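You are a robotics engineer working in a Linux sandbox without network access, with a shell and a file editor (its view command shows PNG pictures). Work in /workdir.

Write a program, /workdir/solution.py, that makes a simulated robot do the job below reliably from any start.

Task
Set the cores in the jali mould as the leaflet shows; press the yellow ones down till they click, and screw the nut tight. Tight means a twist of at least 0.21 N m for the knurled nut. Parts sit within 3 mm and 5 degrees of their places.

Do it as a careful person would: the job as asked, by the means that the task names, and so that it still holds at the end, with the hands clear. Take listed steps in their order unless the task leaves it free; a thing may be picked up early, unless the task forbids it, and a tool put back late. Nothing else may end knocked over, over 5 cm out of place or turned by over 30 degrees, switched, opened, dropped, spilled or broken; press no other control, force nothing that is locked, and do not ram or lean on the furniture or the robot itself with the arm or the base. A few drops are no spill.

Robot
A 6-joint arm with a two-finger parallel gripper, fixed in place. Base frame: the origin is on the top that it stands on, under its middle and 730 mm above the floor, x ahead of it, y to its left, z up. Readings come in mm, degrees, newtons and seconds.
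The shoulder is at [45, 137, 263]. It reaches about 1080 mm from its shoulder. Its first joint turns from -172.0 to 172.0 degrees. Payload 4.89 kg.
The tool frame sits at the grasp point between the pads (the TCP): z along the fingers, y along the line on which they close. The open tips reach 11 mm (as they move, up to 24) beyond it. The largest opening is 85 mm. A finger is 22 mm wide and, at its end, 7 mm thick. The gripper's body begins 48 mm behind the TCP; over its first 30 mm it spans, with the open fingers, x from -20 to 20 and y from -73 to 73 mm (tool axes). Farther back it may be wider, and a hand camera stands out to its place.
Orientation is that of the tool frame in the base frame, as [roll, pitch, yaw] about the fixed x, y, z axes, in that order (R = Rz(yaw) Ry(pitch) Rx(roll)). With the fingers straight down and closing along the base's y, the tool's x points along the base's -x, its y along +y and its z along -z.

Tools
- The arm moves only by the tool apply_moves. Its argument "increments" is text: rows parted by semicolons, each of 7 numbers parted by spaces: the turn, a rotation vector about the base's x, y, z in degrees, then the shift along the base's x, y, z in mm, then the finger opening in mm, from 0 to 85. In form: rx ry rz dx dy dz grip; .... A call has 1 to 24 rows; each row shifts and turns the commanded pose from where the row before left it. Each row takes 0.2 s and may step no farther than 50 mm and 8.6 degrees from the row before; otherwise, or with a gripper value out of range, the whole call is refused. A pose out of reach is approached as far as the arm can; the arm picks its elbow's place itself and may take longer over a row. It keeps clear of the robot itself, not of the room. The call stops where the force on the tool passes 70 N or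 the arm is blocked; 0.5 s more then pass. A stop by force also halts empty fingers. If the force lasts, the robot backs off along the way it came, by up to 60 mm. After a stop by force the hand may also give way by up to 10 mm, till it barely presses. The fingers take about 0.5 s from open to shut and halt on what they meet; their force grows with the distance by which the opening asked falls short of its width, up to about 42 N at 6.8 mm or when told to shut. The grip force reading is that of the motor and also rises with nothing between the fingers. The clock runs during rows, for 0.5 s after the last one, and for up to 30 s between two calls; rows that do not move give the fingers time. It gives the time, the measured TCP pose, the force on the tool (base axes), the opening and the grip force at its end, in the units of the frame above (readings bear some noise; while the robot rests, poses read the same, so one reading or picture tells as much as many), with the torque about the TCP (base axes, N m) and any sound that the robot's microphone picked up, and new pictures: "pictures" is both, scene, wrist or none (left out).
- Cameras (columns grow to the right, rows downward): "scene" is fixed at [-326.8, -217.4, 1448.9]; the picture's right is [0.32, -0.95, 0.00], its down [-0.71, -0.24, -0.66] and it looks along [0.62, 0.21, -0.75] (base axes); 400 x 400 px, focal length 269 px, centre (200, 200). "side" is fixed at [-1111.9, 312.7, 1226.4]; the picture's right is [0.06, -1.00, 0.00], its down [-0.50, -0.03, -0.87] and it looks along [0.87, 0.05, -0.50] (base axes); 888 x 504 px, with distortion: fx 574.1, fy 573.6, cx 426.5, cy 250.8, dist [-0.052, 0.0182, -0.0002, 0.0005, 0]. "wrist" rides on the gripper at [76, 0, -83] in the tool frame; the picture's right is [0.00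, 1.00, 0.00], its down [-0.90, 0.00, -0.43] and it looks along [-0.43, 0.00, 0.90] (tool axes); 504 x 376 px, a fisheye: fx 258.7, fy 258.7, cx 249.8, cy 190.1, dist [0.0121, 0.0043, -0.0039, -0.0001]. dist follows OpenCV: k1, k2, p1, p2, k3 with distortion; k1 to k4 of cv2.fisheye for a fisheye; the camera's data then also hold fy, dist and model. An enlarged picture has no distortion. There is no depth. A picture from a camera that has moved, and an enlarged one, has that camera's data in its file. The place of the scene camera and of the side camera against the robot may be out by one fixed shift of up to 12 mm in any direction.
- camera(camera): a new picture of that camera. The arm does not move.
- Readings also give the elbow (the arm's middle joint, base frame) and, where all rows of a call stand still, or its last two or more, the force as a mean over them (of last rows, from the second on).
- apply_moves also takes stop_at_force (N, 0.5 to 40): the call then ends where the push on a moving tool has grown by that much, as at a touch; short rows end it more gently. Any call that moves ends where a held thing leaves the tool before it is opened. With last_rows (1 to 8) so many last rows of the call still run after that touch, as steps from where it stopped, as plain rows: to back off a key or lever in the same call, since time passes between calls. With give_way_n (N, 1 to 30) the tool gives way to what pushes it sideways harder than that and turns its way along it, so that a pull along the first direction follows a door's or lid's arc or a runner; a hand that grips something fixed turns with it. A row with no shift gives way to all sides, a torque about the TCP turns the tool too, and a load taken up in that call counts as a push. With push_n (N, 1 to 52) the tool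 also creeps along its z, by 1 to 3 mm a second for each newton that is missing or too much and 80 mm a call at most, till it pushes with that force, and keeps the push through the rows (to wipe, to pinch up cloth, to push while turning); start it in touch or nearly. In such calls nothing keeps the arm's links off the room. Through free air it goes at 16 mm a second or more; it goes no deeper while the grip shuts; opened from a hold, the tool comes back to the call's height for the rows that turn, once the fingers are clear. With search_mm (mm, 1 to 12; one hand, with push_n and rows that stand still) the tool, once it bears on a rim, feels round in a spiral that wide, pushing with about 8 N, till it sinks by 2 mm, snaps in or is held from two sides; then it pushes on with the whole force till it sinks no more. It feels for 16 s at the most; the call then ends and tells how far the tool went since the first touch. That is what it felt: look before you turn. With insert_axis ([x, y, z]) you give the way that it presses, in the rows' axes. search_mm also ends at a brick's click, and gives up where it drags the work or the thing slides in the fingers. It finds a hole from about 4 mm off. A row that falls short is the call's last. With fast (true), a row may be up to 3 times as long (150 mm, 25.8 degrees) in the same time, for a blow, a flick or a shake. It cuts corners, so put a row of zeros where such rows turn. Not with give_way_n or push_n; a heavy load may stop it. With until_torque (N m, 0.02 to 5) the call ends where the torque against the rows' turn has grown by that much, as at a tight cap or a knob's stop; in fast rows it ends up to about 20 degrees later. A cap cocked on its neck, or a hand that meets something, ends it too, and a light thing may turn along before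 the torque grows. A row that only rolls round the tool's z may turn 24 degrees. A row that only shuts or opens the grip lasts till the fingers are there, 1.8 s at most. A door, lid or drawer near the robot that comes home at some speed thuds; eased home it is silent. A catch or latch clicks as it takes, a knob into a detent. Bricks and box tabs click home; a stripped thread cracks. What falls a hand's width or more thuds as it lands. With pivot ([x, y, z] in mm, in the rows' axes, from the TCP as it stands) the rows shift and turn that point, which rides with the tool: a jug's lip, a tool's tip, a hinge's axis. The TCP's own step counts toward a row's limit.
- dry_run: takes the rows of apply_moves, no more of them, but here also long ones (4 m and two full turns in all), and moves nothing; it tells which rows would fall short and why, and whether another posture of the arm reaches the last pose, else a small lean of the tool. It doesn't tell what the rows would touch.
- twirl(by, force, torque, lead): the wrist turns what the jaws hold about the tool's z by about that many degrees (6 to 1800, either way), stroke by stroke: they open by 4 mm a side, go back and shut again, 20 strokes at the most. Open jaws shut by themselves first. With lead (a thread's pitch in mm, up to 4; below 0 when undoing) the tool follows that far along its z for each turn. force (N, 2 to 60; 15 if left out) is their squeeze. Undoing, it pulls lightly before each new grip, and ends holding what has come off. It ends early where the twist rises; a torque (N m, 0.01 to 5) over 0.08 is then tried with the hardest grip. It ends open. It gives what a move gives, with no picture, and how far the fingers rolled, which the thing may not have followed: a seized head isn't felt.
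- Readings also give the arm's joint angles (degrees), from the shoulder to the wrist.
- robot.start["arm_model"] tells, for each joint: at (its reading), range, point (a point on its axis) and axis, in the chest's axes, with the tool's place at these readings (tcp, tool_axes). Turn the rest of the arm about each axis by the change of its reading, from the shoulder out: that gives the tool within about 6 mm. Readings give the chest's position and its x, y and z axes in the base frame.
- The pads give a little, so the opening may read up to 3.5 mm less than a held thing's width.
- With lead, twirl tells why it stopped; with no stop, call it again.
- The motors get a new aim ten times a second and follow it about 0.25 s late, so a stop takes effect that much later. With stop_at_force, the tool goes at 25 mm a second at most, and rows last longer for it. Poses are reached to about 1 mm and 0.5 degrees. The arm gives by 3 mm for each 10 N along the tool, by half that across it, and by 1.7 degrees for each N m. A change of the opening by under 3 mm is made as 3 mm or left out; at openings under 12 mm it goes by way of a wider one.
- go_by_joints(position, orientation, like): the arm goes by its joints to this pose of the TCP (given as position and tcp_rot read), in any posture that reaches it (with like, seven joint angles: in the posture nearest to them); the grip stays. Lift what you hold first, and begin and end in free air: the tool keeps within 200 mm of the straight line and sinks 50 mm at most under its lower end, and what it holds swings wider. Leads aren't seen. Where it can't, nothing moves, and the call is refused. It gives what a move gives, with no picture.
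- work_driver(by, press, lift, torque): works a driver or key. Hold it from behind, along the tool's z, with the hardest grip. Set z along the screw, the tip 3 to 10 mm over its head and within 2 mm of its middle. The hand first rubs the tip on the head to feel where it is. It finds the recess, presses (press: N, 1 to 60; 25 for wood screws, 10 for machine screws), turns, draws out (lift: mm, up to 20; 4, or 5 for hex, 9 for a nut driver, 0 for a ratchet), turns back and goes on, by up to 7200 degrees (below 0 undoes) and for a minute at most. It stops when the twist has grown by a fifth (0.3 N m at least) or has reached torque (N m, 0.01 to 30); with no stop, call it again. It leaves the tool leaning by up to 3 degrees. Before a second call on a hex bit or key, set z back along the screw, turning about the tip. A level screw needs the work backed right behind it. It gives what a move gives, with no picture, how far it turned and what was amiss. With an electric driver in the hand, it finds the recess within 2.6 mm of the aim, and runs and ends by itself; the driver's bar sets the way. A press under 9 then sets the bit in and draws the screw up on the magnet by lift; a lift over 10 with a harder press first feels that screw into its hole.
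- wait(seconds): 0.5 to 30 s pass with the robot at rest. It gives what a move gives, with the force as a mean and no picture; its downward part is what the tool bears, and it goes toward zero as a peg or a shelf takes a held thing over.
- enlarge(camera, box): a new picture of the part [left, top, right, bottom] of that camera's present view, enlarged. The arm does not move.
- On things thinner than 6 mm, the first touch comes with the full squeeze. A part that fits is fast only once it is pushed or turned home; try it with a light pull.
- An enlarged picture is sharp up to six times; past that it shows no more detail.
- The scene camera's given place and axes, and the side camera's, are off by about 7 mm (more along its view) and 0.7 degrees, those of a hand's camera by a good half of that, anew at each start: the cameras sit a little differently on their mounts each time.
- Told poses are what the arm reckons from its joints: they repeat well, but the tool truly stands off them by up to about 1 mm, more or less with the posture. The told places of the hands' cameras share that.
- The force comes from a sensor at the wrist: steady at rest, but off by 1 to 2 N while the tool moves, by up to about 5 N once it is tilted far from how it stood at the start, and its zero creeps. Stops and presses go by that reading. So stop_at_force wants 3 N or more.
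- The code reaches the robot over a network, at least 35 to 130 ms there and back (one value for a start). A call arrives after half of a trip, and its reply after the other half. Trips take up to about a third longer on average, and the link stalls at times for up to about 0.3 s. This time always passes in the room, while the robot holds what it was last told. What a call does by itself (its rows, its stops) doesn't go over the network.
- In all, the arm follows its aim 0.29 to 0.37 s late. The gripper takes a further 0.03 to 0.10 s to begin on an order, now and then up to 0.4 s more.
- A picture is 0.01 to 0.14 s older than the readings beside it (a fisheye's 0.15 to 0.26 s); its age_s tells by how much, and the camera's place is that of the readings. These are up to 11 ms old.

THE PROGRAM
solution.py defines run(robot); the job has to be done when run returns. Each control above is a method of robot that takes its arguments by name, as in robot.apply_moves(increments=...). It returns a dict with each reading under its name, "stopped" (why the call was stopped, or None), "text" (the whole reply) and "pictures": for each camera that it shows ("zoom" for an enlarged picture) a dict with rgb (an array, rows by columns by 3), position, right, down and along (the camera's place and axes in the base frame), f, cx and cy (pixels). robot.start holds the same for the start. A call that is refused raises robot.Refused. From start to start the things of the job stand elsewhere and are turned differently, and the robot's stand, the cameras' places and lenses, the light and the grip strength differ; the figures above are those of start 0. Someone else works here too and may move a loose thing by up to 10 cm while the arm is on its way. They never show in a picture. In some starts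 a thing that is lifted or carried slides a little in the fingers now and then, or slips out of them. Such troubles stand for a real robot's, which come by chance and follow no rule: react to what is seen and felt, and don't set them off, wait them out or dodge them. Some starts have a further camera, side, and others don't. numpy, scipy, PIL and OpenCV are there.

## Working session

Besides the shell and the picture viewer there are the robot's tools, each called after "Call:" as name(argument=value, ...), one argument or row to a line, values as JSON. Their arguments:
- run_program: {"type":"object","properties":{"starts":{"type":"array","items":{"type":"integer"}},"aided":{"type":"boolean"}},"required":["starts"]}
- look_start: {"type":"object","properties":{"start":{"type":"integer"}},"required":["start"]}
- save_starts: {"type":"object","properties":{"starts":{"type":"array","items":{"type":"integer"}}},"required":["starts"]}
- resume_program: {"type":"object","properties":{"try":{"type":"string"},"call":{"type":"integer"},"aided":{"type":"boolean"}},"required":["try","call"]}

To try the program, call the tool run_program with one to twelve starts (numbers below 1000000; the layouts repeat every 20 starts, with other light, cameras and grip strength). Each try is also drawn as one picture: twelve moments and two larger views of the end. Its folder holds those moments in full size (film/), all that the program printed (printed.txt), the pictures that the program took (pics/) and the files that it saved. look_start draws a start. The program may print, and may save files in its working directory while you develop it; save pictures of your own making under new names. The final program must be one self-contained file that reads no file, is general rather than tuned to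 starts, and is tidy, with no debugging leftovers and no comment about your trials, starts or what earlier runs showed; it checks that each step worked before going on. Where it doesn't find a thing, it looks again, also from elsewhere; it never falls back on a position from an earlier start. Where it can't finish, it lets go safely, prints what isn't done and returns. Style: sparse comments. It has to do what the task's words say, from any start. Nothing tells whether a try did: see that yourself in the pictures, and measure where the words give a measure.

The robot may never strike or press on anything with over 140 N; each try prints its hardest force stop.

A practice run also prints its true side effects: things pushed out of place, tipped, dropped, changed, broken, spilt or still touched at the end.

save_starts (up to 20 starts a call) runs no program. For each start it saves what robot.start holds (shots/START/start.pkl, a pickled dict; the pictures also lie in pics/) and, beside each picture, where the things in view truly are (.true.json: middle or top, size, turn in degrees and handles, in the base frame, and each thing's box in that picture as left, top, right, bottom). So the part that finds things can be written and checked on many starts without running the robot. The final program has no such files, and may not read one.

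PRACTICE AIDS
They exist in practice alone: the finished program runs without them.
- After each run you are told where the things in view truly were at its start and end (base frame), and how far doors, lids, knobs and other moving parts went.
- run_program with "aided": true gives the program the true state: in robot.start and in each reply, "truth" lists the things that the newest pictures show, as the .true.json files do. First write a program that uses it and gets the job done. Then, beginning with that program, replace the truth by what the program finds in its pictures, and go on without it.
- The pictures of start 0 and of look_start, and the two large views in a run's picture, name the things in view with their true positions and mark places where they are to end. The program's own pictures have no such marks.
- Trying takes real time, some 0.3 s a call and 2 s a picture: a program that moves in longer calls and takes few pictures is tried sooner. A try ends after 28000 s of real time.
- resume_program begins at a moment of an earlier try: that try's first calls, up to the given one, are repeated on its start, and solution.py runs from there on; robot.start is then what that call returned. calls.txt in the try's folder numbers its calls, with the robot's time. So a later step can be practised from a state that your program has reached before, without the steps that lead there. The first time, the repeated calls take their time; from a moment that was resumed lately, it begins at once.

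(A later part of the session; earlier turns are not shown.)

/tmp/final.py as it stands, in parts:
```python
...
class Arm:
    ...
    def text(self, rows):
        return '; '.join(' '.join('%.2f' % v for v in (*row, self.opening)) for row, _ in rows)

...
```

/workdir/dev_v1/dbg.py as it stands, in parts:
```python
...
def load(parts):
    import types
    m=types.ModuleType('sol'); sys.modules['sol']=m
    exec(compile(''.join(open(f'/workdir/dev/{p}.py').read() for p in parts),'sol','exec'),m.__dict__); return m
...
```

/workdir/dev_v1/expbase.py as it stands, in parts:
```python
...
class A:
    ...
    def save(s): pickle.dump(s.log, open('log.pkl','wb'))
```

```bash
cd /workdir/dev; cat p8_job.py
```

```text
# ---------------------------------------------------------------- the job

STIFFNESS = 2.65
PITCH, TIGHT = 1.25, 0.3
PATIENCE = 30


class Job:
    def __init__(self, robot):
        self.robot, self.arm, self.scene = robot, Arm(robot), Scene()
        self.eye, self.planner = Eye(self.arm), Planner(self.scene, self.arm)
        self.mishaps = (Trouble, robot.Refused, ValueError, cv2.error)
        self.kind = self.grasp = None
        self.tight = self.inspected = self.remeasured = False
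        self.slews = itertools.cycle((0, 30, 60, 15, 45, 75))

    # -------- moving

    @property
    def held(self):
        return Part(self.kind, self.arm.tool @ inv(self.grasp.pose), True)

    def holding(self):
        return bool(self.kind) and self.arm.width > self.grasp.width / 2

    def go(self, path, step, **options):
        """Goes through the poses. Returns whether it stopped at a touch."""
        stopped = self.arm.move(path, step, **options)
        if self.kind and not self.holding():
            raise Trouble('the %s slipped out' % self.kind.name)
        if stopped and 'blocked' in stopped:
            self.planner.blocked.append(self.arm.tool)
        if stopped and TOUCH not in stopped:
            raise Trouble(stopped)
        return bool(stopped)

    def glide(self, path, step=20, settle=3):
        self.go(path, step, settle=settle)
        if not within(self.arm.tool, self.arm.aim, 1.5, 1):
            self.arm.aim = self.arm.tool

    def creep(self, goal, step, force):
        return self.go([goal], step, stop_at_force=force)

    def rise(self, height=HOVER):
        self.glide([raised(self.arm.aim, max(0, height))])

    def travel(self, goal, opening=85):
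        """Goes to a pose by a clear way. Empty fingers narrow before it and widen after it."""
        arm, route = self.arm, self.planner.route
        if self.kind:
            return self.glide(route(goal, self.grasp.width, apply(inv(self.grasp.pose), self.kind.skin)), 45)
        if opening < arm.opening:
            arm.set_opening(opening)
        self.go(route(goal, round(arm.opening)), 45)
        arm.opening = opening
        self.glide([])

    def open_hand(self, style=ROOMY):
        self.kind = None
        self.arm.set_opening(self.grasp.width + min(style.spare, 14), 2)

    # -------- finding the mould

    def covers(self, mould, views):
        """What may hide the marks on the floor of a mould at this pose."""
        parts = self.scene.loose + [Part(kind, mould @ kind.seats[k]) for kind, k in self.scene.seated]
        parts += [Part(self.kind, view.tool @ inv(self.grasp.pose)) for view in views if self.kind]
        return [s for part in parts for s in part.solids]

    def scan_poses(self):
        here = raised(self.arm.aim, max(0, 400 - self.arm.aim[2, 3]))
        out = heading(here[:3, 3] - SHOULDER)
        return ([pose(downward(out + yaw), here[:3, 3]) for yaw in (0, 110, -110)]
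                + [pose(downward(out + a), SHOULDER + 400 * bearing(out + a) + EZ * 170) for a in (-50, 50, -100, 100)])

    def sight_mould(self, view):
        scene = self.scene
        yaw = 42 if scene.mould is None else heading(scene.mould[:3, 0])
        fits = []
        for T in mould_guesses(view, yaw + np.arange(-42, 48, 6), scene.seated)[:3]:
            covers = self.covers(T, [view])
            fits.append(fit_pose([view], MOULD, fit_pose([view], MOULD, T, 10, RESTING, covers)[0], 4, FREE, covers))
        T, quality, _ = max(fits, key=lambda f: f[1])
        note('sighted', quality, T[:3, 3])
        return flat(*T[:2, 3], heading(T[:3, 0])) if quality > 0.45 else None

    def find_mould(self):
        self.rise(370 - self.arm.aim[2, 3])
        mould = self.sight_mould(self.eye.wide())
        for tool in self.scan_poses():
            if mould is None:
                with suppress(Trouble):
                    self.travel(tool)
                    mould = self.sight_mould(self.eye.wide())
        if mould is None:
            raise Trouble('the mould was not found')
        return mould

    def circle_mould(self, mould, stations, wide=None):
        """Enlarged views of the mould from stations (yaw, lean, distance) that can be reached."""
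        middle, views = mould[:3, 3], []
        out = heading(middle - SHOULDER)
        for yaw, lean, distance in stations:
            with suppress(Trouble):
                self.travel(self.eye.facing(middle, distance, downward(out + yaw, lean, out), -0.2))
                views.append(self.eye.zoom(apply(mould, MOULD.plate.corners)))
                if wide is not None:
                    wide.append(self.eye.wide())
        if not views:
            raise Trouble('the mould is out of reach')
        return views

    def find_leaflet(self, views):
        fits = [fit_pose(views, LEAFLET, T, 30, RESTING) for T in leaflet_guesses(views, self.scene.mould)[:5]]
        T, quality, seen = max(fits, key=lambda f: f[1])
        note('leaflet', quality, seen, T[:3, 3])
        if quality > 0.7 and seen > 200:
            self.scene.leaflet = T

    def survey(self):
        scene, eye, wide = self.scene, self.eye, []
        scene.mould = self.find_mould()
        close = self.circle_mould(scene.mould, [(yaw, 0, 470) for yaw in (-150, -60, 30, 120)], wide)
        scene.mould = eye.calibrate(close, fit_pose(close, MOULD, scene.mould, 15, RESTING)[0], wide)
        self.find_leaflet(wide)
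        if scene.leaflet is None:
            close += self.circle_mould(scene.mould, [(yaw, 0, 520) for yaw in (75, -15, -105)], wide)
            self.find_leaflet(wide)
        close += self.circle_mould(scene.mould, [(95, 25, 300), (-15, 25, 300), (-125, 0, 240)])
        scene.mould = eye.calibrate(close, scene.mould, wide)
        note('mould', scene.mould[:3, 3], heading(scene.mould[:3, 0]), fit_pose(close, MOULD, scene.mould, 1, RESTING)[1], len(close))
        if len(close) < 3 or fit_pose(close, MOULD, scene.mould, 1, RESTING)[1] < 0.6:
            raise Trouble('the mould cannot be made out')
        eye.table_tint[:] = table_tint(wide, scene.mould)
        scene.notice(wide)
        self.locate()
        scene.table_points = [*apply(scene.mould, MOULD.plate.corners), *(p.middle for p in scene.loose)]

    def check_mould(self, view):
        scene = self.scene
        T, quality, seen = fit_pose([view], MOULD, scene.mould, 3, RESTING, self.covers(scene.mould, [view]))
        note('mouldcheck', quality, seen, apart(T, scene.mould))
        if seen > 100 and (quality < 0.4 or not within(T, scene.mould, 3.3, 1.5)) and not self.remeasured:
            self.remeasure_mould()
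            raise Trouble('the mould seemed to have moved')

    def remeasure_mould(self):
        scene = self.scene
        T = raised(self.find_mould(), scene.mould[2, 3])
        views = self.circle_mould(T, [(-100, 0, 330), (0, 0, 330), (100, 0, 330)])
        T, quality, _ = fit_pose(views, MOULD, T, 10, RESTING, self.covers(T, views))
        note('remeasured', quality, apart(T, scene.mould))
        if quality > 0.55:
            scene.set_mould(T)
        self.remeasured = True

    # -------- finding parts

    def notice(self, view):
        return self.scene.notice([view], self.held.solids if self.kind else ())

    def views_around(self, place, half, slants=(33, 52)):
        """Up to four enlarged views of a place from different sides."""
        views, out = [], heading(place - SHOULDER) + next(self.slews)
        rays = [unit(bearing(out + a + 45 * k) * np.tan(np.radians(slant)) - EZ)
                for k, slant in enumerate((*slants, *slants[::-1])) for a in (0, 90, 180, 270)]
        for ray in rays:
            eye = place - 2.4 * half * ray
            blocked = any(s.hides(apply(inv(T), [place]), apply(inv(T), eye))[0] for T, s in self.scene.fixtures())
            if len(views) < 4 and not blocked:
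                with suppress(Trouble):
                    self.travel(self.planner.viewpoint(self.eye, place, 2.4 * half, ray))
                    views.append(self.eye.zoom(place + 0.8 * half * unit(NEIGHBOURS), 0))
        if len(views) < 2:
            raise Trouble('a place cannot be seen from two sides')
        return views

    def study(self, place, half=95, hints=(), slants=(33, 52)):
        place = np.array([*place[:2], 30])
        views = self.views_around(place, half, slants)
        note('study', place, half, len(views))
        self.scene.make_out(views, place, half, hints)
        note('studied', [(p.kind.name, p.middle.round(1), p.pose[:3, 2].round(2), round(float(p.quality), 2)) for p in self.scene.loose if p.astray])

    def look_over(self, place, visited):
        """Looks at a place from above, and more closely at what may be a missing part."""
        scene = self.scene
        self.travel(self.planner.viewpoint(self.eye, place, 360))
        unexplained = self.notice(self.eye.wide())
        for kinds, spot in sorted(unexplained, key=lambda u: norm(u[1] - place))[:4]:
            if set(kinds) & set(scene.missing()) and all(norm(spot - other) > 50 for other in visited):
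                visited.append(spot)
                if norm(spot - place) > 150:
                    self.look_over(spot, [p for p in visited if p is not spot] + [place])
                else:
                    self.study(spot)

    def locate(self):
        """Searches, first where a part was lost, till every part is accounted for."""
        scene, middle, visited = self.scene, self.scene.mould[:3, 3], []
        near, out = scene.lost_at, heading(middle - SHOULDER)
        searches = []
        if near is not None:
            near = near * [1, 1, 0]
            searches += [partial(self.look_over, near, visited), partial(self.study, near, 150, (), (50, 33)),
                         partial(self.look_over, middle, visited), partial(self.study, middle, 150)]
        searches += [partial(self.look_over, middle + reach * bearing(out + a), visited)
                     for reach in (330, 560) for a in (0, -45, 45, 90, 135, 180, -135, -90)]
        for search in searches:
            if scene.missing():
                with suppress(Trouble):
                    search()
        scene.lost_at = None

    def examine(self, part):
        """Looks closely at a loose part. Returns it as it lies now, or None if it is not as it seemed."""
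        scene = self.scene
        self.notice(self.eye.wide())
        if part not in scene.loose:
            return None
        view, covers = self.eye.zoom(part.corners, 12), scene.solids(part)
        if colouring([view], part, covers)[0] < 0.4:
            return part
        unmoved = part.astray and self.still_there(view, part)
        scene.loose.remove(part)
        ground = view.eye + (part.middle - view.eye) * view.eye[2] / (view.eye - part.middle)[2]
        kinds = next(kinds for kinds in LOOK_ALIKES if part.kind in kinds)
        guesses = [part] * (not part.astray) + resting_guesses(view, kinds, ground, covers)
        found = scene.admit([view], guesses, 0.85 if unmoved else 0.72)
        if unmoved and not found:
            scene.loose.append(part)
            return part
        if not found or norm(found.middle - part.middle) > 20:
            scene.lost_at = part.middle
        if not found:
            self.study(part.middle, hints=[part])
        return found

    def still_there(self, view, part):
        covers = self.scene.solids(part)
        seen = fit_part([view], part, 3, covers)
        marks = part.kind.corners * (1 if part.kind in (PETAL, FAN) else EZ)
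        moved = norm(view.project(apply(seen.pose, marks)) - view.project(apply(part.pose, marks))).max() * seen.blur
        note('there', seen.quality, colouring([view], part, covers), moved)
        return colouring([view], part, covers)[0] < 0.4 or (seen.quality > (0.4 if part.astray else 0.2) and moved < 3)

    # -------- taking a part

    def take(self):
        scene = self.scene
        if scene.lost_at is not None or all(p.kind is not scene.due() for p in scene.loose):
            self.locate()
        part, grasp = self.planner.next_grasp()
        planned, tool = part.pose, part.pose @ grasp.pose
        try:
            self.travel(shift(grasp.style.way_out(tool)) @ raised(tool, HOVER), grasp.opening)
        except Trouble:
            self.planner.failed.append(tool)
            raise
        seen = self.examine(part)
        note('examined', part.kind.name, part.middle, seen and (seen.middle, seen.quality), grasp.width, grasp.style.spare, grasp.makeshift)
        if seen and seen.kind is part.kind:
            seen.spin_toward(planned)
            lenient = replace(grasp.style, gap=0, lean=85)
            if within(seen.pose, planned, 12, 15) and self.planner.grasp_costs(seen, [grasp], lenient) < np.inf:
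                (self.lift if grasp.pull is None else self.draw_out)(seen, grasp)

    def draw_out(self, part, grasp):
        """Presses lightly on a part that cannot be grasped where it lies and draws it along the table."""
        arm, tool = self.arm, part.pose @ grasp.pose
        self.scene.forget(part)
        if self.creep(raised(tool, 2), 5, 6) or not self.creep(raised(tool, -10), 1, 3):
            self.planner.failed.append(tool)
            raise Trouble('the fingers did not come down on the %s' % part.kind.name)
        self.go([raised(arm.aim, -6 / STIFFNESS)], 2, settle=2)
        note('pressing', arm.force, arm.tool[:3, 3] - tool[:3, 3])
        self.creep(shift(grasp.pull) @ arm.aim, 4, 12)
        note('drawn', arm.force, arm.tool[:3, 3] - tool[:3, 3])
        self.rise()

    def lift(self, part, grasp):
        arm, tool = self.arm, part.pose @ grasp.pose
        way_out = shift(grasp.style.way_out(tool))
        self.grasp, arm.opening = grasp, grasp.opening
        self.glide([way_out @ raised(tool, HOVER - 10)], settle=0)
        try:
            if self.creep(way_out @ tool, 5, 6) or (grasp.style.run_in and self.creep(tool, 5, 6)):
                raise Trouble('the fingers touched something on the way to a %s' % part.kind.name)
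            self.grip(part)
            if part.astray and self.creep(raised(arm.aim, 4 if grasp.style.run_in else 30), 4, 18):
                raise Trouble('the %s is stuck' % part.kind.name)
        except Trouble:
            self.planner.failed.append(tool)
            self.scene.lost_at = part.middle
            self.open_hand(grasp.style)
            raise
        finally:
            if grasp.style.run_in:
                self.go([raised(arm.aim, 2), way_out @ raised(arm.aim, 2)], 8)
        self.rise(tool[2, 3] + HOVER - arm.aim[2, 3])

    def grip(self, part):
        """Closes the fingers on a part and measures how it lies in them."""
        arm, grasp, tool = self.arm, self.grasp, part.pose @ self.grasp.pose
        arm.move([], settle=1)
        if not self.still_there(self.eye.zoom(part.corners, 12), part):
            raise Trouble('the %s has moved' % part.kind.name)
        arm.set_opening(0, 2)
        note('gripped', arm.width, grasp.width, arm.tool[:3, 3] - tool[:3, 3], arm.force)
        if not -4 - 0.3 * grasp.width * grasp.makeshift < arm.width - grasp.width < 2.5:
            raise Trouble('the fingers did not close on the %s' % part.kind.name)
        view = self.eye.zoom(part.corners, 10)
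        centred = replace(part, pose=shift(tool[:3, 1] * dot(tool[:3, 1], (view.tool - tool)[:3, 3])) @ part.pose)
        seen = centred if part.astray else fit_part([view], centred, 3, self.scene.solids(part))
        note('shut', seen.quality, (seen.pose - centred.pose)[:3, 3], turn_of(inv(centred.pose) @ seen.pose))
        self.scene.loose.remove(part)
        self.kind = part.kind
        self.grasp = replace(grasp, pose=inv((seen if seen.quality > 0.6 else centred).pose) @ view.tool)

    def check_grip(self):
        """Measures how the part lies in the fingers. Returns whether it has slid."""
        part, covers = self.held, self.scene.solids()
        view = self.eye.zoom(part.corners, 14)
        x, y = view.tool[:3, :2].T
        sliding = np.vstack([FREE[:3], [0, 0, 0, *y], [0, 0, 0, *part.pose[:3, 2]]])
        pad = view.tool @ shift(EZ * (tip_reach(self.grasp.width) - 6))
        best = fit_part([view], part, 4, covers, sliding)
        for tilts, freedom in (((0, -12, 12), sliding), ((0, -25, 25, -45, 45), FREE)):
            if best.quality < 0.75:
                guesses = [raised(pad @ pose(turn(EY * tilt)) @ inv(pad) @ part.pose, -drop)
                           for drop in (0, 5, 10) for tilt in tilts]
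                fits = [fit_part([view], replace(part, pose=T), 5, covers, freedom) for T in guesses]
                best = max([best, *fits], key=lambda p: p.quality - 0.05 * (p is not best))
        if best.quality < 0.45:
            raise Trouble('the %s cannot be made out in the fingers' % self.kind.name)

        # One view tells the distance poorly, and parts slide along the fingers rather than across them.
        ray = unit(best.middle - view.eye)
        seen = shift(-ray * np.clip(dot(best.middle - part.middle, x) / dot(ray, x), -2.5, 2.5)) @ best.pose
        slid = norm(apply(seen, self.kind.corners) - part.corners).max() > 1.3
        note('grip', self.kind.name, best.quality, slid, view.tool[:3, :3].T @ (apply(seen, self.kind.middle) - part.middle), turn_of(inv(part.pose) @ seen))
        if slid:
            self.grasp = replace(self.grasp, pose=inv(seen) @ view.tool)
        return slid

    # -------- putting it down

    def entry(self):
        return STUD_TOP if self.kind in (CENTRE, NUT) else PIN_TOP

    def has_room(self, tool, style):
        return self.planner.costs(tool[None], self.grasp.width, style, self.scene.obstacles())[0] < np.inf

    def deliver(self):
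        move = None if self.grasp.makeshift else self.planner.destination(self.held, self.grasp)
        if not move:
            return self.put_away()
        height = HOVER if move.seat is None else max(HOVER + FLOOR, self.entry() + 14) - move.goal[2, 3]
        self.travel(raised(move.goal @ self.grasp.pose, height))
        self.check_grip()
        view = self.eye.wide()
        if move.seat is not None:
            self.check_mould(view)
        self.notice(view)
        tool = move.goal @ self.grasp.pose
        free = self.has_room(tool, replace(CRAMPED, lean=85))
        taken = distance_to([s for p in self.scene.loose for s in p.solids], apply(move.goal, self.kind.skin)).min() < 5
        if taken or not free or not within(raised(tool, height), self.arm.aim, 25, 15):
            raise Trouble('the %s cannot go where it was meant to' % self.kind.name)
        self.glide([raised(tool, height - 5)], settle=0)
        if move.seat is None:
            self.stand(move.goal)
        else:
            self.seat(move)

    def touch_down(self, tool):
        if not self.creep(raised(tool, 12), 5, 6):
            self.creep(raised(tool, -8), 1.5, 3)
        self.go([], 1, settle=1)

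    def stand(self, goal):
        self.touch_down(goal @ self.grasp.pose)
        if self.held.pose[2, 3] - goal[2, 3] > 3:
            self.check_grip()
        part = self.held
        height = part.pose[2, 3] - goal[2, 3]
        note('stood', height, self.arm.force)
        if height > 5:
            self.planner.failed.append(goal @ self.grasp.pose)
            raise Trouble('the %s met something above the table' % self.kind.name)
        self.open_hand()
        self.scene.loose.append(Part(part.kind, shift([*(part.pose - goal)[:2, 3], 0]) @ goal))
        self.rise()

    def put_away(self):
        """Lays the held part on a free place on the table, however it lies in the fingers."""
        part = self.held
        for _, spot in self.planner.spots(part):
            swing = pose(turn(EZ * (heading(spot - SHOULDER) - heading(part.middle - SHOULDER))))
            turned = replace(part, pose=swing @ part.pose)
            tool = shift([*(spot - turned.middle)[:2], -turned.corners[:, 2].min()]) @ swing @ self.arm.tool
            if self.has_room(tool, replace(ROOMY, gap=0, lean=85)):
                self.travel(raised(tool, HOVER + 20))
                self.touch_down(tool)
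                self.open_hand()
                self.scene.lost_at = spot
                return self.rise(HOVER + 20)
        raise Trouble('there is no place to lay the %s' % self.kind.name)

    def seat(self, move):
        kind, self.arm.clicked = self.kind, False
        self.insert(move.goal)
        if kind is ROUND:
            self.press()
        self.open_hand()
        self.remeasured = False
        part = self.scene.seated[kind, move.seat] = self.scene.seat(kind, move.seat)
        if kind is not NUT:
            self.rise()
        if kind not in (NUT, ROUND):
            self.confirm((kind, move.seat), self.eye.zoom(part.corners, 10))

    def insert(self, goal):
        """Slides the held part down its pins, feeling for them where it catches."""
        arm, allowance = self.arm, {NUT: 11, ROUND: 4}.get(self.kind, 2.5)

        def is_down():
            touched = self.creep(raised(arm.aim, goal[2, 3] - self.held.pose[2, 3] - 5), 2, 5)
            self.go([], 1, settle=2)
            if self.held.pose[2, 3] - goal[2, 3] > allowance:
                self.check_grip()
            note('insert', touched, self.held.pose[2, 3] - goal[2, 3], (self.held.pose - goal)[:2, 3], arm.force)
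            return touched and self.held.pose[2, 3] - goal[2, 3] < allowance

        for _ in range(4):
            above = raised(goal @ self.grasp.pose, self.entry() + 9 - goal[2, 3])
            if arm.aim[2, 3] < above[2, 3]:
                self.rise(above[2, 3] - arm.aim[2, 3])
            touched = self.creep(above, 5, 6)
            self.go([], 1, settle=1)
            if self.check_grip():
                continue
            if touched:
                raise Trouble('the %s met something above its seat' % self.kind.name)
            if norm((arm.tool - above)[:2, 3]) > 0.9:
                arm.aim = arm.tool
                self.glide([above], settle=1)
            grasp = self.grasp
            if is_down():
                return
            if self.grasp is grasp:
                self.check_mould(self.eye.wide())
                arm.feel(8, 2)
                if is_down():
                    return
        self.remeasure_mould()
        raise Trouble('the %s does not go down' % self.kind.name)

    def press(self):
        arm, start = self.arm, self.arm.aim
        for force in (18, 26, 34):
            self.go([raised(start, -force / STIFFNESS)], 2, settle=2)
            note('press', arm.force, arm.tool[2, 3] - start[2, 3], arm.clicked)
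            if arm.clicked:
                break
        self.go([raised(start, min(0, arm.tool[2, 3] - start[2, 3]) - 0.3)], 3, settle=1)
        if not arm.clicked:
            raise Trouble('the yellow core did not click')

    def sits(self, seat, views):
        part = self.scene.seated[seat]
        seen = fit_part(views, part, 3, self.scene.solids(part))
        off, tilt = norm(seen.middle - part.middle), angle_between(seen.pose[:3, 2], EZ)
        note('seated', part.kind.name, seen.quality, seen.middle - part.middle, tilt)
        return seen.quality > 0.4 and off < 2.8 and tilt < 4.5

    def confirm(self, seat, view):
        """Keeps a part on the list of the seated ones only if it is seen to be down."""
        scene = self.scene
        if self.sits(seat, [view]):
            return
        views = self.views_around(scene.seated[seat].middle, 95, (25, 40))
        if not self.sits(seat, views):
            with suppress(Trouble):
                self.remeasure_mould()
        if not self.sits(seat, views):
            part = scene.seated.pop(seat)
            scene.lost_at = part.middle
            scene.make_out(views, part.middle, 95, [part])
            raise Trouble('a %s is not down' % part.kind.name)

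    # -------- the nut

    def nut_gap(self):
        """How far the nut on the stud is above its seat."""
        scene, nut = self.scene, self.scene.seated[NUT, 0]
        view = self.eye.zoom(apply(raised(nut.pose, 4), NUT.corners), 14)
        fits = [fit_part([view], replace(nut, pose=nut.pose @ flat(0, 0, yaw, gap)), 3, ())
                for gap in (0, 4, 8) for yaw in (0, 15)]
        seen = max(fits, key=lambda p: p.quality)
        note('nut', seen.quality, seen.middle - nut.middle)
        if seen.quality < 0.4 or norm((seen.middle - nut.middle)[:2]) > 4:
            if colouring([view], replace(nut, pose=raised(nut.pose, 4)), ())[1] < 0.5:
                del scene.seated[NUT, 0]
                scene.lost_at = nut.middle
            raise Trouble('the nut is not seen on the stud')
        return (seen.middle - nut.middle)[2]

    def at_nut(self, gap):
        place = self.scene.seated[NUT, 0].pose[:3, 3] + EZ * (max(gap, 0) + 5 + tip_reach(29))
        return pose(downward(heading(-self.arm.aim[:3, 0])), place)

    def screw(self):
        arm = self.arm
        if not within(self.at_nut(7), arm.aim, 12, 15):
            self.travel(raised(self.at_nut(7), 40), 45)
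        gap = self.nut_gap()
        for _ in range(8):
            arm.opening = 45
            if self.creep(self.at_nut(gap), 5, 8):
                raise Trouble('the fingers touched something at the nut')
            stiff = arm.twirl(1800, torque=TIGHT, lead=PITCH)
            gap = self.nut_gap()
            if stiff and gap > 3:
                arm.twirl(-720, lead=-PITCH)
                arm.set_opening(45, 2)
                gap = self.nut_gap()
            elif stiff and self.tighten():
                self.tight = True
                return self.rise()
        raise Trouble('the nut does not get tight')

    def tighten(self):
        """Turns the nut on with the hardest grip. Returns whether the wrist felt it to be tight."""
        arm, tool, twists = self.arm, self.at_nut(0), []
        arm.opening = 45
        self.glide([tool], settle=2)
        zero = arm.reply['torque'][2]
        arm.set_opening(0, 2)
        for k in range(1, 16):
            self.go([tool @ flat(0, 0, 1.2 * k)], 5, settle=1)
            twists.append(arm.reply['torque'][2] - zero)
            if len(twists) >= 4 and np.mean(twists[-4:]) > TIGHT + 0.05:
                break
        note('tighten', np.array(twists), arm.width)
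        arm.set_opening(45, 2)
        return np.convolve(twists, np.full(4, 0.25), 'valid').max() > TIGHT - 0.02

    # -------- the whole

    def inspect(self):
        scene = self.scene
        self.travel(self.planner.viewpoint(self.eye, scene.mould[:3, 3], 330))
        view = self.eye.zoom(apply(raised(scene.mould, 20), MOULD.plate.corners))
        for seat in [seat for seat in scene.seated if seat[0] in (PETAL, FAN)]:
            self.confirm(seat, view)
        self.inspected = True

    def step(self):
        if not self.scene.table_points:
            self.survey()
        elif (NUT, 0) in self.scene.seated and not self.tight:
            self.screw()
        elif self.kind:
            self.deliver()
        elif self.scene.due():
            self.take()
        else:
            self.inspect()

    def recover(self, afresh):
        """Gets the hand clear after a failed step; with `afresh` a held part is laid down."""
        arm = self.arm
        if self.holding():
            self.rise(HOVER + 20 - self.held.corners[:, 2].min())
            if afresh:
                self.put_away()
            return
        if self.kind:
            self.scene.lost_at, self.kind = arm.tool[:3, 3], None
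        arm.set_opening(max(arm.opening, arm.width + 7, 20), 2)
        self.rise(2 * HOVER - arm.tool[2, 3])

    def work(self):
        """Goes on till the job is done or gets no further. Returns the last trouble."""
        idle, most, tries_in_hand, last = 0, 0, 0, None
        while not self.inspected and idle < PATIENCE:
            try:
                self.step()
            except self.mishaps as trouble:
                note('TROUBLE', repr(trouble), self.arm.tool[:3, 3], self.arm.width)
                last = trouble
                with suppress(*self.mishaps):
                    self.recover(tries_in_hand > 2)
            tries_in_hand = tries_in_hand + 1 if self.holding() else 0
            idle = 0 if len(self.scene.seated) > most else idle + 1
            most = max(most, len(self.scene.seated))
        return last

    def let_go(self):
        """Lays a held part on a free place, or else on whatever is under it."""
        with suppress(*self.mishaps):
            self.recover(True)
        with suppress(*self.mishaps):
            if self.holding():
                self.creep(raised(self.arm.aim, -self.held.corners[:, 2].min()), 5, 5)
                self.open_hand()
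                self.rise()

    def left_to_do(self):
        free = {kind.name: len(self.scene.free_seats(kind)) for kind in LEAFLET_ORDER}
        seats = ['seat %d x %s' % (count, name) for name, count in free.items() if count]
        return seats + ['tighten the nut'] * (not self.tight) + ['inspect the mould']


def run(robot):
    job = Job(robot)
    trouble = job.work()
    if not job.inspected:
        job.let_go()
        print('Not done: %s. Last trouble: %s' % (', '.join(job.left_to_do()), trouble))
```

```bash
cd /workdir/runs/036_start82; cat > /workdir/dev/sheet.py <<'E'
import sys,glob,json,os,re
from PIL import Image, ImageDraw
d,kind,lo,hi,out=sys.argv[1],sys.argv[2],int(sys.argv[3]),int(sys.argv[4]),sys.argv[5]
fs=[(int(os.path.basename(f).split('_')[0]),f) for f in glob.glob(d+'/pics/*.png') if kind=='all' or kind in f]
fs=sorted(f for f in fs if lo<=f[0]<=hi)
step=int(sys.argv[6]) if len(sys.argv)>6 else 1
fs=fs[::step]
n=len(fs); cols=6 if n>20 else 5 if n>12 else 4 if n>6 else 3
w=1560//cols; h=w*3//4
S=Image.new('RGB',(cols*w,(n+cols-1)//cols*h))
for i,(k,f) in enumerate(fs):
    im=Image.open(f).convert('RGB'); im.thumbnail((w,h)); 
    if im.size[0]<w and im.size[1]<h:
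        s=min(w/im.size[0],h/im.size[1]); im=im.resize((int(im.size[0]*s),int(im.size[1]*s)))
    j=json.load(open(f[:-4]+'.json'))
    dr=ImageDraw.Draw(im); dr.rectangle([0,0,170,11],fill='black'); dr.text((1,0),'%d %s'%(k,[round(x) for x in j['position']]),fill='yellow')
    S.paste(im,(i%cols*w,i//cols*h))
S.save(out); print(n,S.size)
E
ls pics/*wrist.png | xargs -n1 basename | cut -d_ -f1 | sort -n | tr '\n' ' '; python /workdir/dev/sheet.py . wrist 0 480 /tmp/s1.png
```

```text
000 002 008 013 018 022 039 052 062 085 107 126 129 133 136 139 143 146 149 153 156 159 163 166 170 174 187 190 201 216 228 262 274 283 296 306 318 331 343 352 365 375 386 400 411 422 433 443 454 468 471 474 477 480 483 486 489 492 495 499 502 505 509 512 517 520 523 527 530 533 536 539 542 545 548 551 554 559 562 567 570 573 576 579 582 585 588 592 595 598 601 604 608 611 616 619 623 626 629 632 635 638 641 644 647 650 653 658 661 666 669 672 675 678 681 684 687 690 693 697 700 703 707 710 715 718 721 724 727 730 734 737 740 743 746 749 752 756 759 764 767 770 774 777 780 783 786 789 792 795 798 801 805 808 814 817 820 823 826 829 832 835 838 841 844 847 850 854 858 863 866 869 872 875 878 881 884 887 890 893 896 899 903 907 912 915 918 921 924 927 930 933 936 939 942 945 948 952 956 961 964 967 970 973 976 979 982 985 988 991 994 997 1001 1004 1010 1013 1016 1019 1022 1025 1028 1031 1034 1037 1040 1043 1046 1050 1053 1058 1062 1065 1068 1071 1074 1077 1080 1083 1086 1089 1092 1095 1099 1102 1107 1110 1113 1116 1119 1123 1126 1129 1132 1135 1138 1141 1144 1148 1151 1156 1159 1162 1165 1168 1171 1174 1177 1180 1184 1187 1190 1193 1197 1200 1205 1208 1211 1214 1217 1220 1223 1226 1229 1232 1235 1238 1242 1246 1249 1254 1257 1260 1263 1266 1269 1272 1275 1278 1281 1284 1287 1290 1294 1297 1302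 1306 1309 1312 1315 1318 1321 1324 1327 1330 1333 1336 1339 1343 1346 1351 1354 1357 1360 1363 1366 1369 1372 1375 1379 1382 1385 1388 1392 1395 1400 1403 1406 1409 1412 1415 1418 1421 1424 1427 1430 1433 1436 1440 1443 1449 1452 1455 1458 1461 1464 1467 1470 1473 1476 1479 1482 1485 1489 1492 1497 1500 1503 1506 1509 1512 1515 1518 1521 1525 1528 1531 1534 1538 1541 1546 1549 1552 1555 1558 1561 1564 1567 1570 1573 1576 1579 1582 1586 1589 1594 1597 1600 1604 1607 1610 1613 1616 1619 1622 1625 1628 1631 1635 1638 1643 1646 1649 1652 1655 1658 1661 1664 1667 1670 1673 1676 1679 1683 1686 1692 1695 1698 1701 1704 1707 1710 1713 1716 1719 1722 1725 1728 1732 1735 1740 1743 1746 1749 1752 1755 1758 1761 1764 1767 1770 1773 1776 1781 1784 1789 1792 1795 1798 1801 1804 1807 1810 1813 1816 1819 1822 1825 1829 1832 1837 1840 1843 1846 1849 1852 1855 1858 1861 1864 1867 1870 1873 1878 1881 1886 1889 1892 1895 1898 1901 1904 1907 1910 1913 1916 1919 1922 1926 1929 54 (1560, 1755)
```

View /tmp/s1.png

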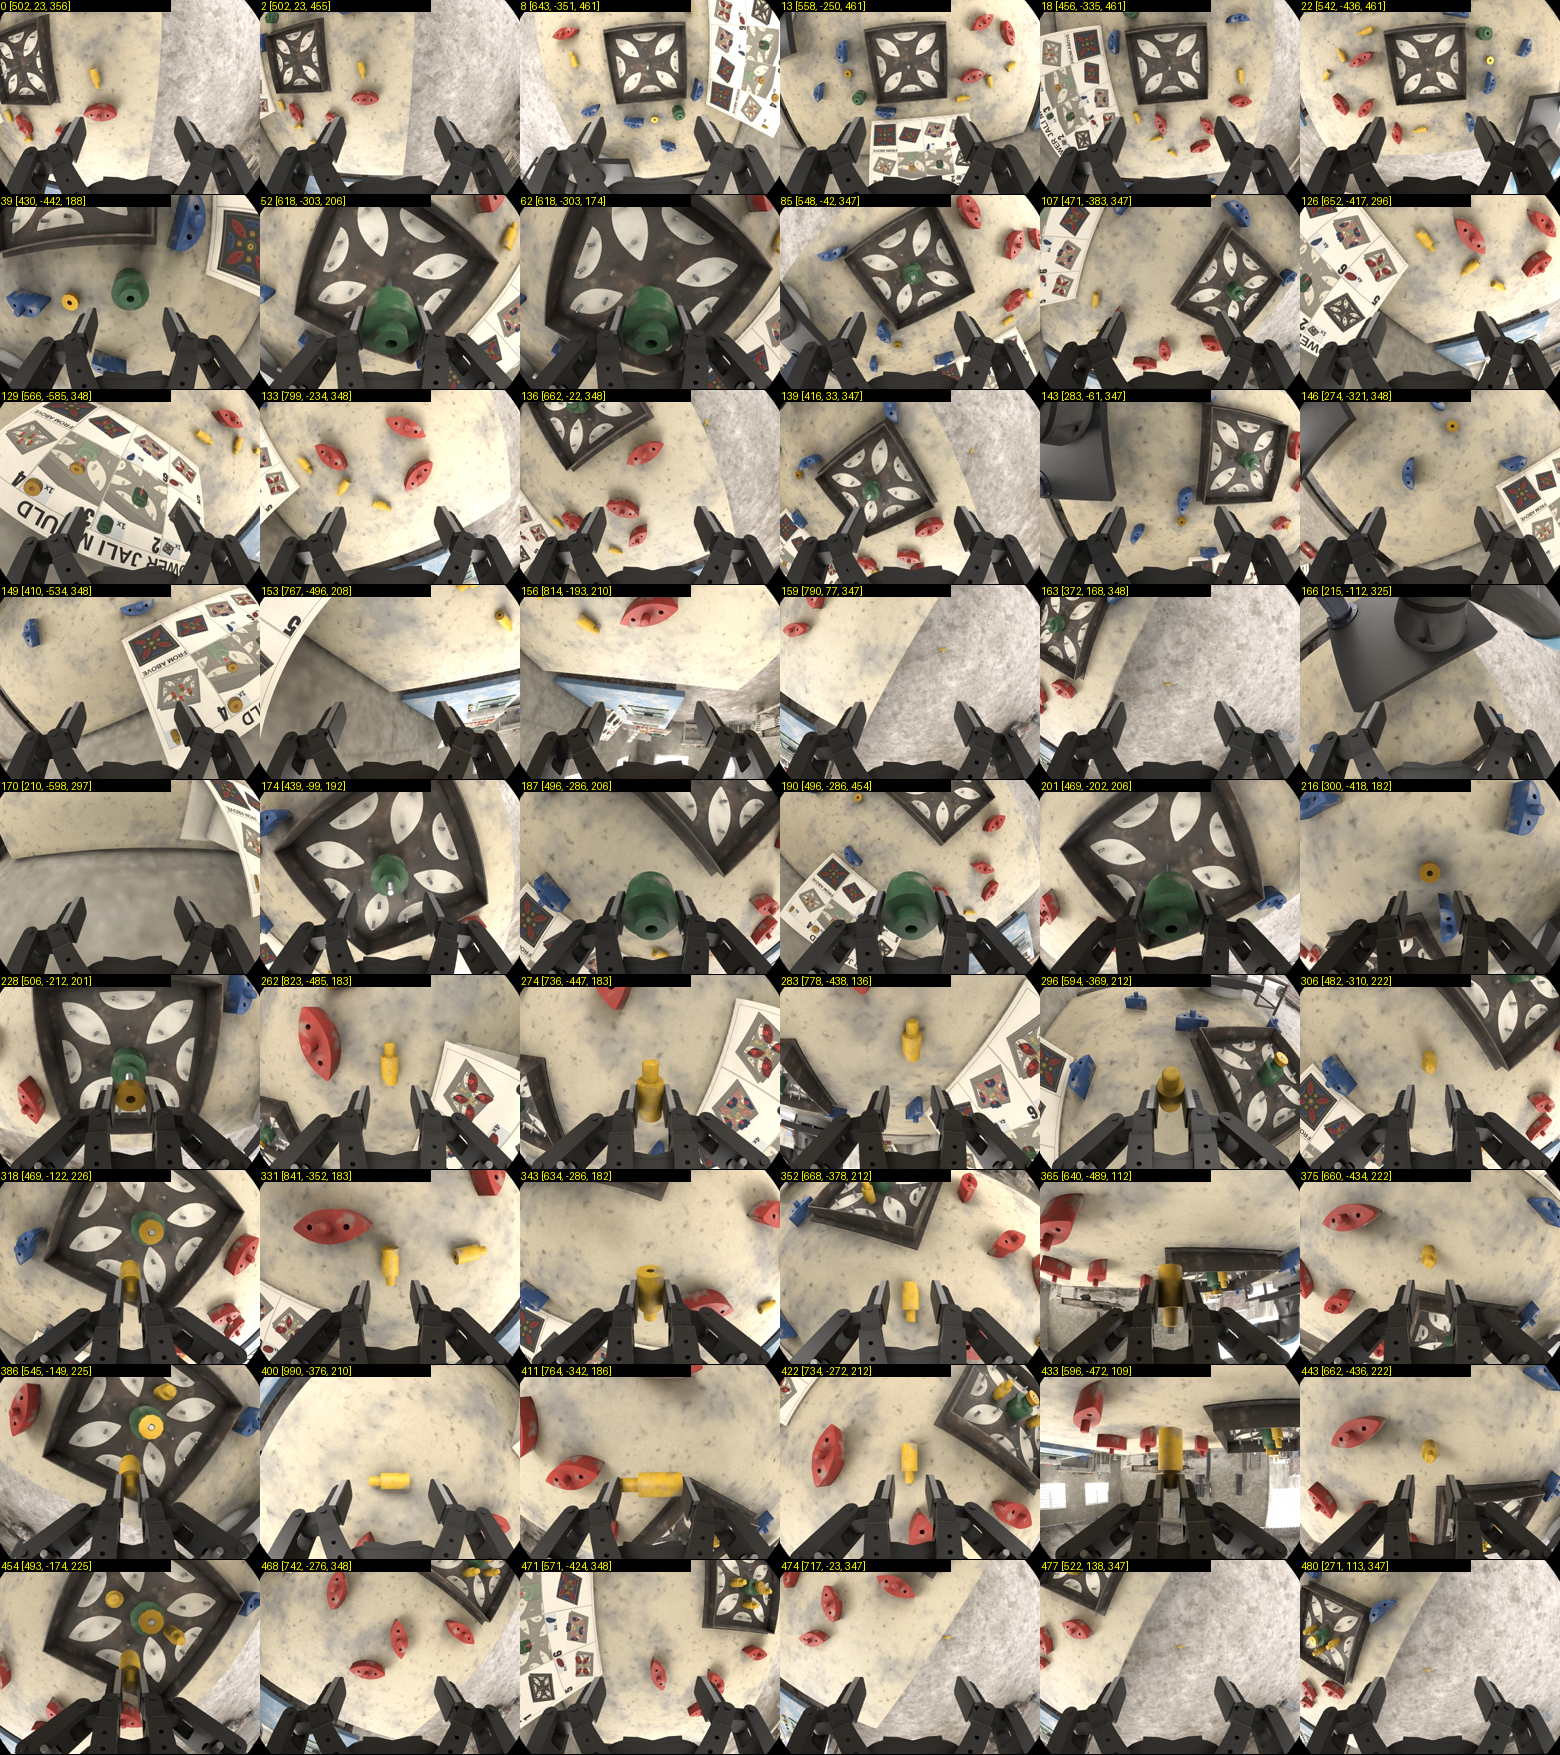

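```bash
cd /workdir/runs/036_start82; python /workdir/dev/sheet.py . all 44 108 /tmp/s1.png; sed -n 40,100p calls.txt | tr '\n' ';'
```

```text
16 (1560, 936)
40 62.4 s apply_moves;41 65.0 s apply_moves;42 65.0 s enlarge;43 65.4 s camera;44 66.4 s apply_moves;45 67.3 s apply_moves;46 68.2 s apply_moves;47 68.2 s enlarge;48 72.2 s apply_moves;49 73.3 s apply_moves;50 73.4 s enlarge;51 73.5 s camera;52 78.2 s apply_moves;53 79.6 s apply_moves;54 80.7 s apply_moves;55 80.8 s enlarge;56 83.6 s apply_moves;57 85.2 s apply_moves;58 85.3 s enlarge;59 87.8 s apply_moves;60 89.4 s apply_moves;61 89.5 s enlarge;62 92.0 s apply_moves;63 94.5 s apply_moves;64 95.6 s apply_moves;65 96.4 s apply_moves;66 97.9 s apply_moves;67 100.2 s apply_moves;68 101.3 s apply_moves;69 102.8 s apply_moves;70 102.9 s camera;71 109.0 s apply_moves;72 110.1 s apply_moves;73 111.4 s apply_moves;74 111.5 s enlarge;75 117.0 s apply_moves;76 120.1 s apply_moves;77 121.4 s apply_moves;78 121.5 s enlarge;79 124.4 s apply_moves;80 125.7 s apply_moves;81 125.7 s enlarge;82 131.1 s apply_moves;83 132.3 s apply_moves;84 132.4 s enlarge;85 139.1 s apply_moves;86 140.4 s apply_moves;87 140.4 s camera;88 142.3 s apply_moves;89 143.6 s apply_moves;90 143.7 s enlarge;91 147.0 s apply_moves;92 148.3 s apply_moves;93 148.3 s enlarge;94 153.9 s apply_moves;95 157.1 s apply_moves;96 158.4 s apply_moves;97 158.5 s enlarge;98 161.8 s apply_moves;99 163.1 s apply_moves;100 163.2 s enlarge;
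```

View /tmp/s1.png

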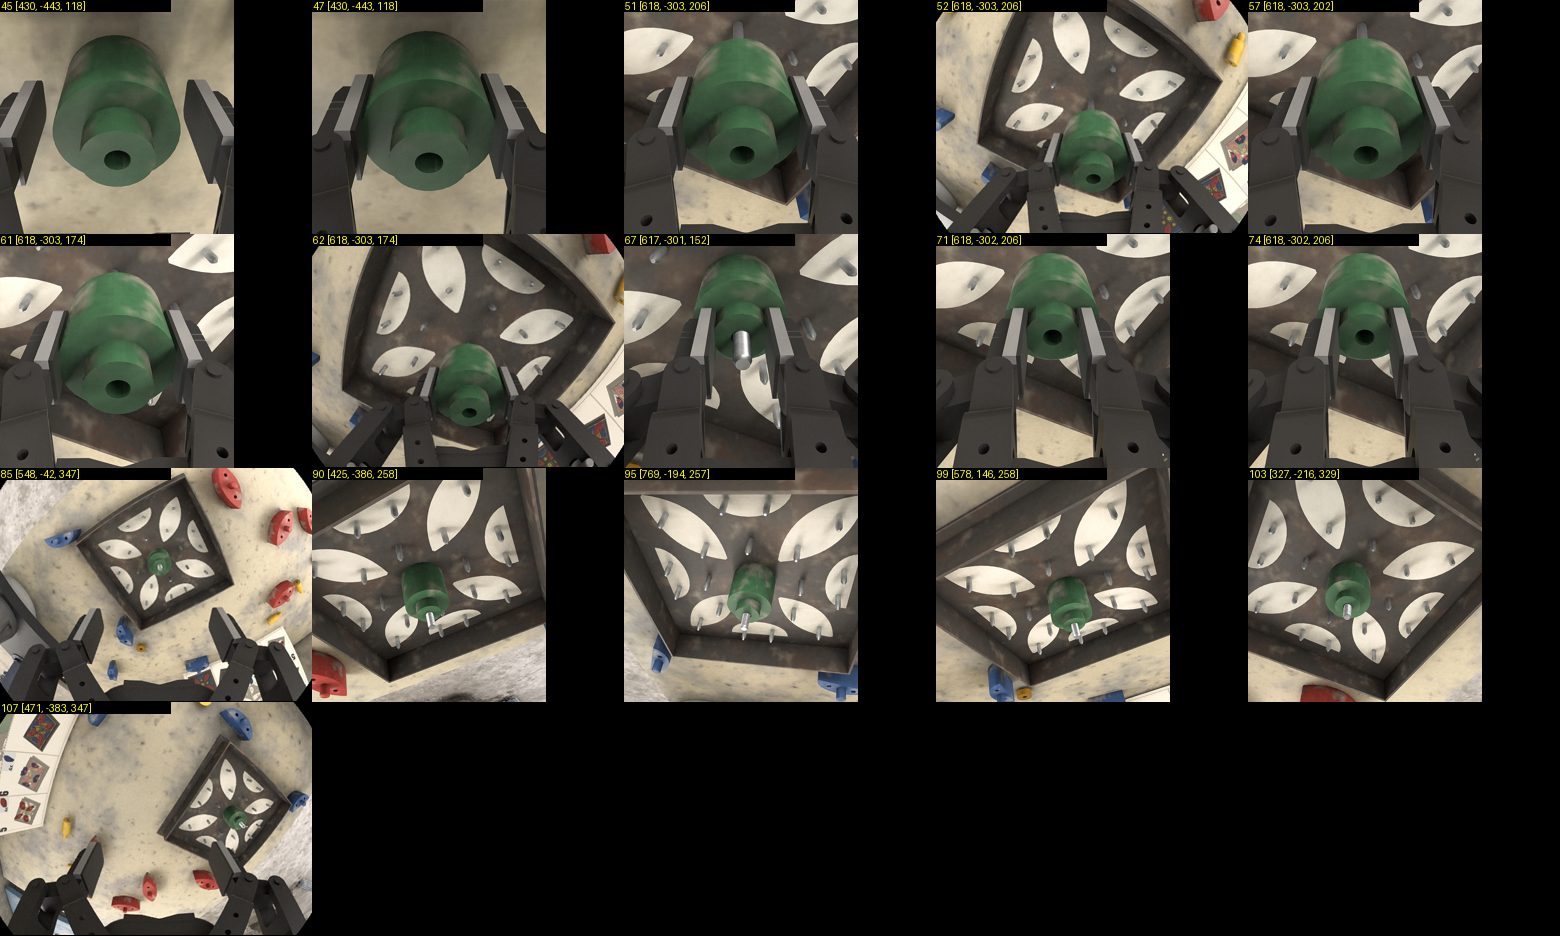

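```bash
cd /workdir/dev; cat p4_arm.py
```

```text
# ---------------------------------------------------------------- the arm

SHOULDER = np.array([60.0, 0, 263])
UPPER_ARM, FOREARM, SIDESTEP, WRIST, HAND = 425.0, 392.0, 134.0, 100.0, 242.0
JOINT_LOW = np.array([-165, -60, 12, -55, 14, -168])
JOINT_HIGH = np.array([165, 100, 154, 262, 166, 168])


def arm_axes(q1):
    c, s = np.cos(q1), np.sin(q1)
    return np.stack([c, s, 0 * c], -1), np.stack([-s, c, 0 * c], -1)


def joints_at(T):
    """Joint angles for tool poses, elbow up; NaN where there are none."""
    x, z = T[..., :3, 0], T[..., :3, 2]
    P = T[..., :3, 3] - HAND * z - SHOULDER
    with np.errstate(invalid='ignore', divide='ignore'):
        q1 = np.arctan2(P[..., 1], P[..., 0]) - np.arcsin(SIDESTEP / norm(P[..., :2]))
        out, side = arm_axes(q1)
        link = unit(np.cross(z, side))
        a, b = dot(P - WRIST * link, out), (P - WRIST * link)[..., 2]
        q3 = np.arccos((a * a + b * b - UPPER_ARM ** 2 - FOREARM ** 2) / (2 * UPPER_ARM * FOREARM))
        q2 = np.arctan2(a, b) - np.arctan2(FOREARM * np.sin(q3), UPPER_ARM + FOREARM * np.cos(q3))
        q4 = q2 + q3 - np.arctan2(-link[..., 2], dot(link, out))
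        q6 = np.arctan2(dot(np.cross(x, link), z), -dot(link, x))
        return np.degrees(np.stack([q1, q2, q3, q4, np.arccos(dot(z, side)), q6], -1))


def arm_at(q):
    """Tool poses for joint angles, and the ends of the arm's links."""
    q1, q2, q3, q4, q5, q6 = np.moveaxis(np.radians(q), -1, 0)[..., None]
    out, side = arm_axes(q1[..., 0])
    elbow = SHOULDER + UPPER_ARM * (np.sin(q2) * out + np.cos(q2) * EZ)
    wrist = elbow + FOREARM * (np.sin(q2 + q3) * out + np.cos(q2 + q3) * EZ)
    link = np.cos(q2 + q3 - q4) * out - np.sin(q2 + q3 - q4) * EZ
    z = np.cos(q5) * side - np.sin(q5) * np.cross(link, side)
    x = -np.cos(q6) * link - np.sin(q6) * np.cross(z, link)
    knee = wrist + SIDESTEP * side
    root = knee + WRIST * link
    T = np.zeros(x.shape[:-1] + (4, 4))
    T[..., :3, :], T[..., 3, 3] = np.stack([x, np.cross(z, x), z, root + HAND * z], -1), 1
    links = [(SHOULDER + 138 * side, elbow + 138 * side, 62, 8), (elbow + 138 * side, elbow, 64, 3),
             (elbow, wrist, 46, 10), (wrist + 35 * unit(wrist - elbow), wrist - 20 * side, 58, 2),
             (wrist, knee, 52, 4), (knee - 25 * link, root, 52, 4), (root - 20 * z, root + 60 * z, 48, 3)]
    return T, links


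def joint_room(q):
    """Degrees to the nearest joint limit; negative where out of reach."""
    return np.nan_to_num(np.minimum(q - JOINT_LOW, JOINT_HIGH - q).min(-1), nan=-99)


TOUCH = 'as much as was asked'


class Trouble(Exception):
    """A step did not work out."""


class Arm:
    """Sends rows and keeps track of the commanded pose."""

    def __init__(self, robot):
        self.robot, self.clicked = robot, False
        self.read(robot.start)
        self.aim, self.opening = self.tool, 85.0

    def read(self, reply):
        self.reply = reply
        self.tool = pose(Rotation.from_euler('xyz', reply['tcp_rot'], degrees=True).as_matrix(), reply['position'])
        self.force = np.array(reply.get('mean force') or reply['wrist_force'], float)
        self.width = reply['grip_width']
        for sound in re.findall('click|snap|pop', str(reply.get('heard'))):
            self.clicked = sound != 'pop'

    def steps(self, poses, step, pitch):
        """Rows through the poses, each with the commanded pose that it leaves."""
        out, now = [], self.aim
        for A, B in zip([self.aim, *poses], poses):
            distance, angle = apart(A, B)
            count = int(np.ceil(max(distance / step, angle / pitch, 1e-3)))
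            for k in range(1, count + 1):
                T = blend(A, B, k / count)
                row = np.r_[turn_of(T[:3, :3] @ now[:3, :3].T).round(2), (T[:3, 3] - now[:3, 3]).round(1)]
                now = pose(turn(row[:3]) @ now[:3, :3], now[:3, 3] + row[3:])
                out.append((row, now))
        return out

    def text(self, rows):
        return '; '.join(' '.join('%.2f' % v for v in (*row, self.opening)) for row, _ in rows)

    def move(self, poses, step=45.0, pitch=8.0, settle=0, **options):
        """Goes through the poses. Returns why it stopped short, or None."""
        rows = self.steps(list(poses), step, pitch)
        rows += [(np.zeros(6), rows[-1][1] if rows else self.aim)] * settle
        for k in range(0, len(rows), 24):
            start, end = self.aim, rows[k:k + 24][-1][1]
            self.read(self.robot.apply_moves(increments=self.text(rows[k:k + 24]), **options))
            stopped = self.reply['stopped']
            if stopped and TOUCH in stopped:
                way = unit(end[:3, 3] - start[:3, 3])
                self.aim = shift(way * (way @ (self.tool[:3, 3] - start[:3, 3]))) @ start
            else:
                self.aim = self.tool if stopped else end
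            if stopped:
                return stopped
        return None

    def feel(self, force, radius):
        """Pushes straight down and feels round for a hole."""
        self.read(self.robot.apply_moves(increments=self.text([(np.zeros(6), None)] * 3), push_n=force,
                                         search_mm=radius, insert_axis=[0, 0, -1]))
        self.aim = self.tool

    def twirl(self, by, **options):
        """Turns what is between the fingers, stroke by stroke. Returns whether it got stiff."""
        self.read(self.robot.twirl(by=by, force=15, **options))
        self.aim = self.tool
        note('twirl', self.tool[:3, 3], self.reply['stopped'], self.reply.get('fingers rolled'), self.width)
        return bool(self.reply['stopped'])

    def set_opening(self, opening, settle=1):
        self.opening = float(np.clip(opening, 0, 85))
        self.move([], settle=settle)


class Eye:
    """The wrist camera. Its mount is refined once the mould has been seen from several sides."""

    def __init__(self, arm):
        self.arm, self.lens = arm, arm.robot.start['pictures']['wrist']
        self.told_mount = inv(arm.tool) @ self.told(self.lens)
        self.mount, self.table_tint = self.told_mount, np.zeros(2)

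    @staticmethod
    def told(picture):
        axes = Rotation.from_matrix(np.c_[picture['right'], picture['down'], picture['along']])
        return pose(axes.as_matrix(), picture['position'])

    def view(self, picture):
        tool = pose(self.told(picture)[:3, :3] @ self.told_mount[:3, :3].T, self.arm.tool[:3, 3])
        return View(picture, tool, self.mount, self.arm.width, self.table_tint)

    def wide(self):
        return self.view(self.arm.robot.camera(camera='wrist')['pictures']['wrist'])

    def zoom(self, points, border=6.0):
        lens = View(self.lens, self.arm.tool, self.mount, self.arm.width, self.table_tint)
        uv = lens.project(points)
        middle = np.clip((uv.min(0) + uv.max(0)) / 2, 30, lens.size - 30)
        half = max(30, np.ptp(uv, axis=0).max() / 2 + border / lens.pixel(points.mean(0)))
        part = np.r_[np.maximum(middle - half, 0), np.minimum(middle + half, lens.size)]
        return self.view(self.arm.robot.enlarge(camera='wrist', box=[int(v) for v in part])['pictures']['zoom'])

    def facing(self, target, distance, R, squint=-0.3):
        """The tool pose with these axes from which the camera sees the target clear of the fingers."""
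        return pose(R, target - R @ (unit([squint, 0, 1]) * distance + self.mount[:3, 3]))

    def calibrate(self, views, mould, others=()):
        """Fits mount and mould pose together to views from different sides."""
        for reach in (4, 2, 1):
            matches = [match_edges(v, MOULD, fit_pose([v], MOULD, mould, reach)[0], 0.5) for v in views]
            mount = self.mount

            def misses(x):
                T, X = nudged(mould, x[6:], MOULD.middle), mount @ pose(turn(x[3:6]), x[:3])
                edges = [m.misses(T, m.view.tool @ X) * np.sqrt(m.weights / 100) for m in matches]
                return np.concatenate([*edges, 0.04 * x[:3], 0.3 * x[3:6], [3 * T[2, 3]], 100 * T[:2, 2]])

            x = least_squares(misses, np.zeros(12), loss='soft_l1', f_scale=0.1).x
            mould, self.mount = nudged(mould, x[6:], MOULD.middle), mount @ pose(turn(x[3:6]), x[:3])
            for v in (*views, *others):
                v.camera = v.tool @ self.mount
        return mould
```

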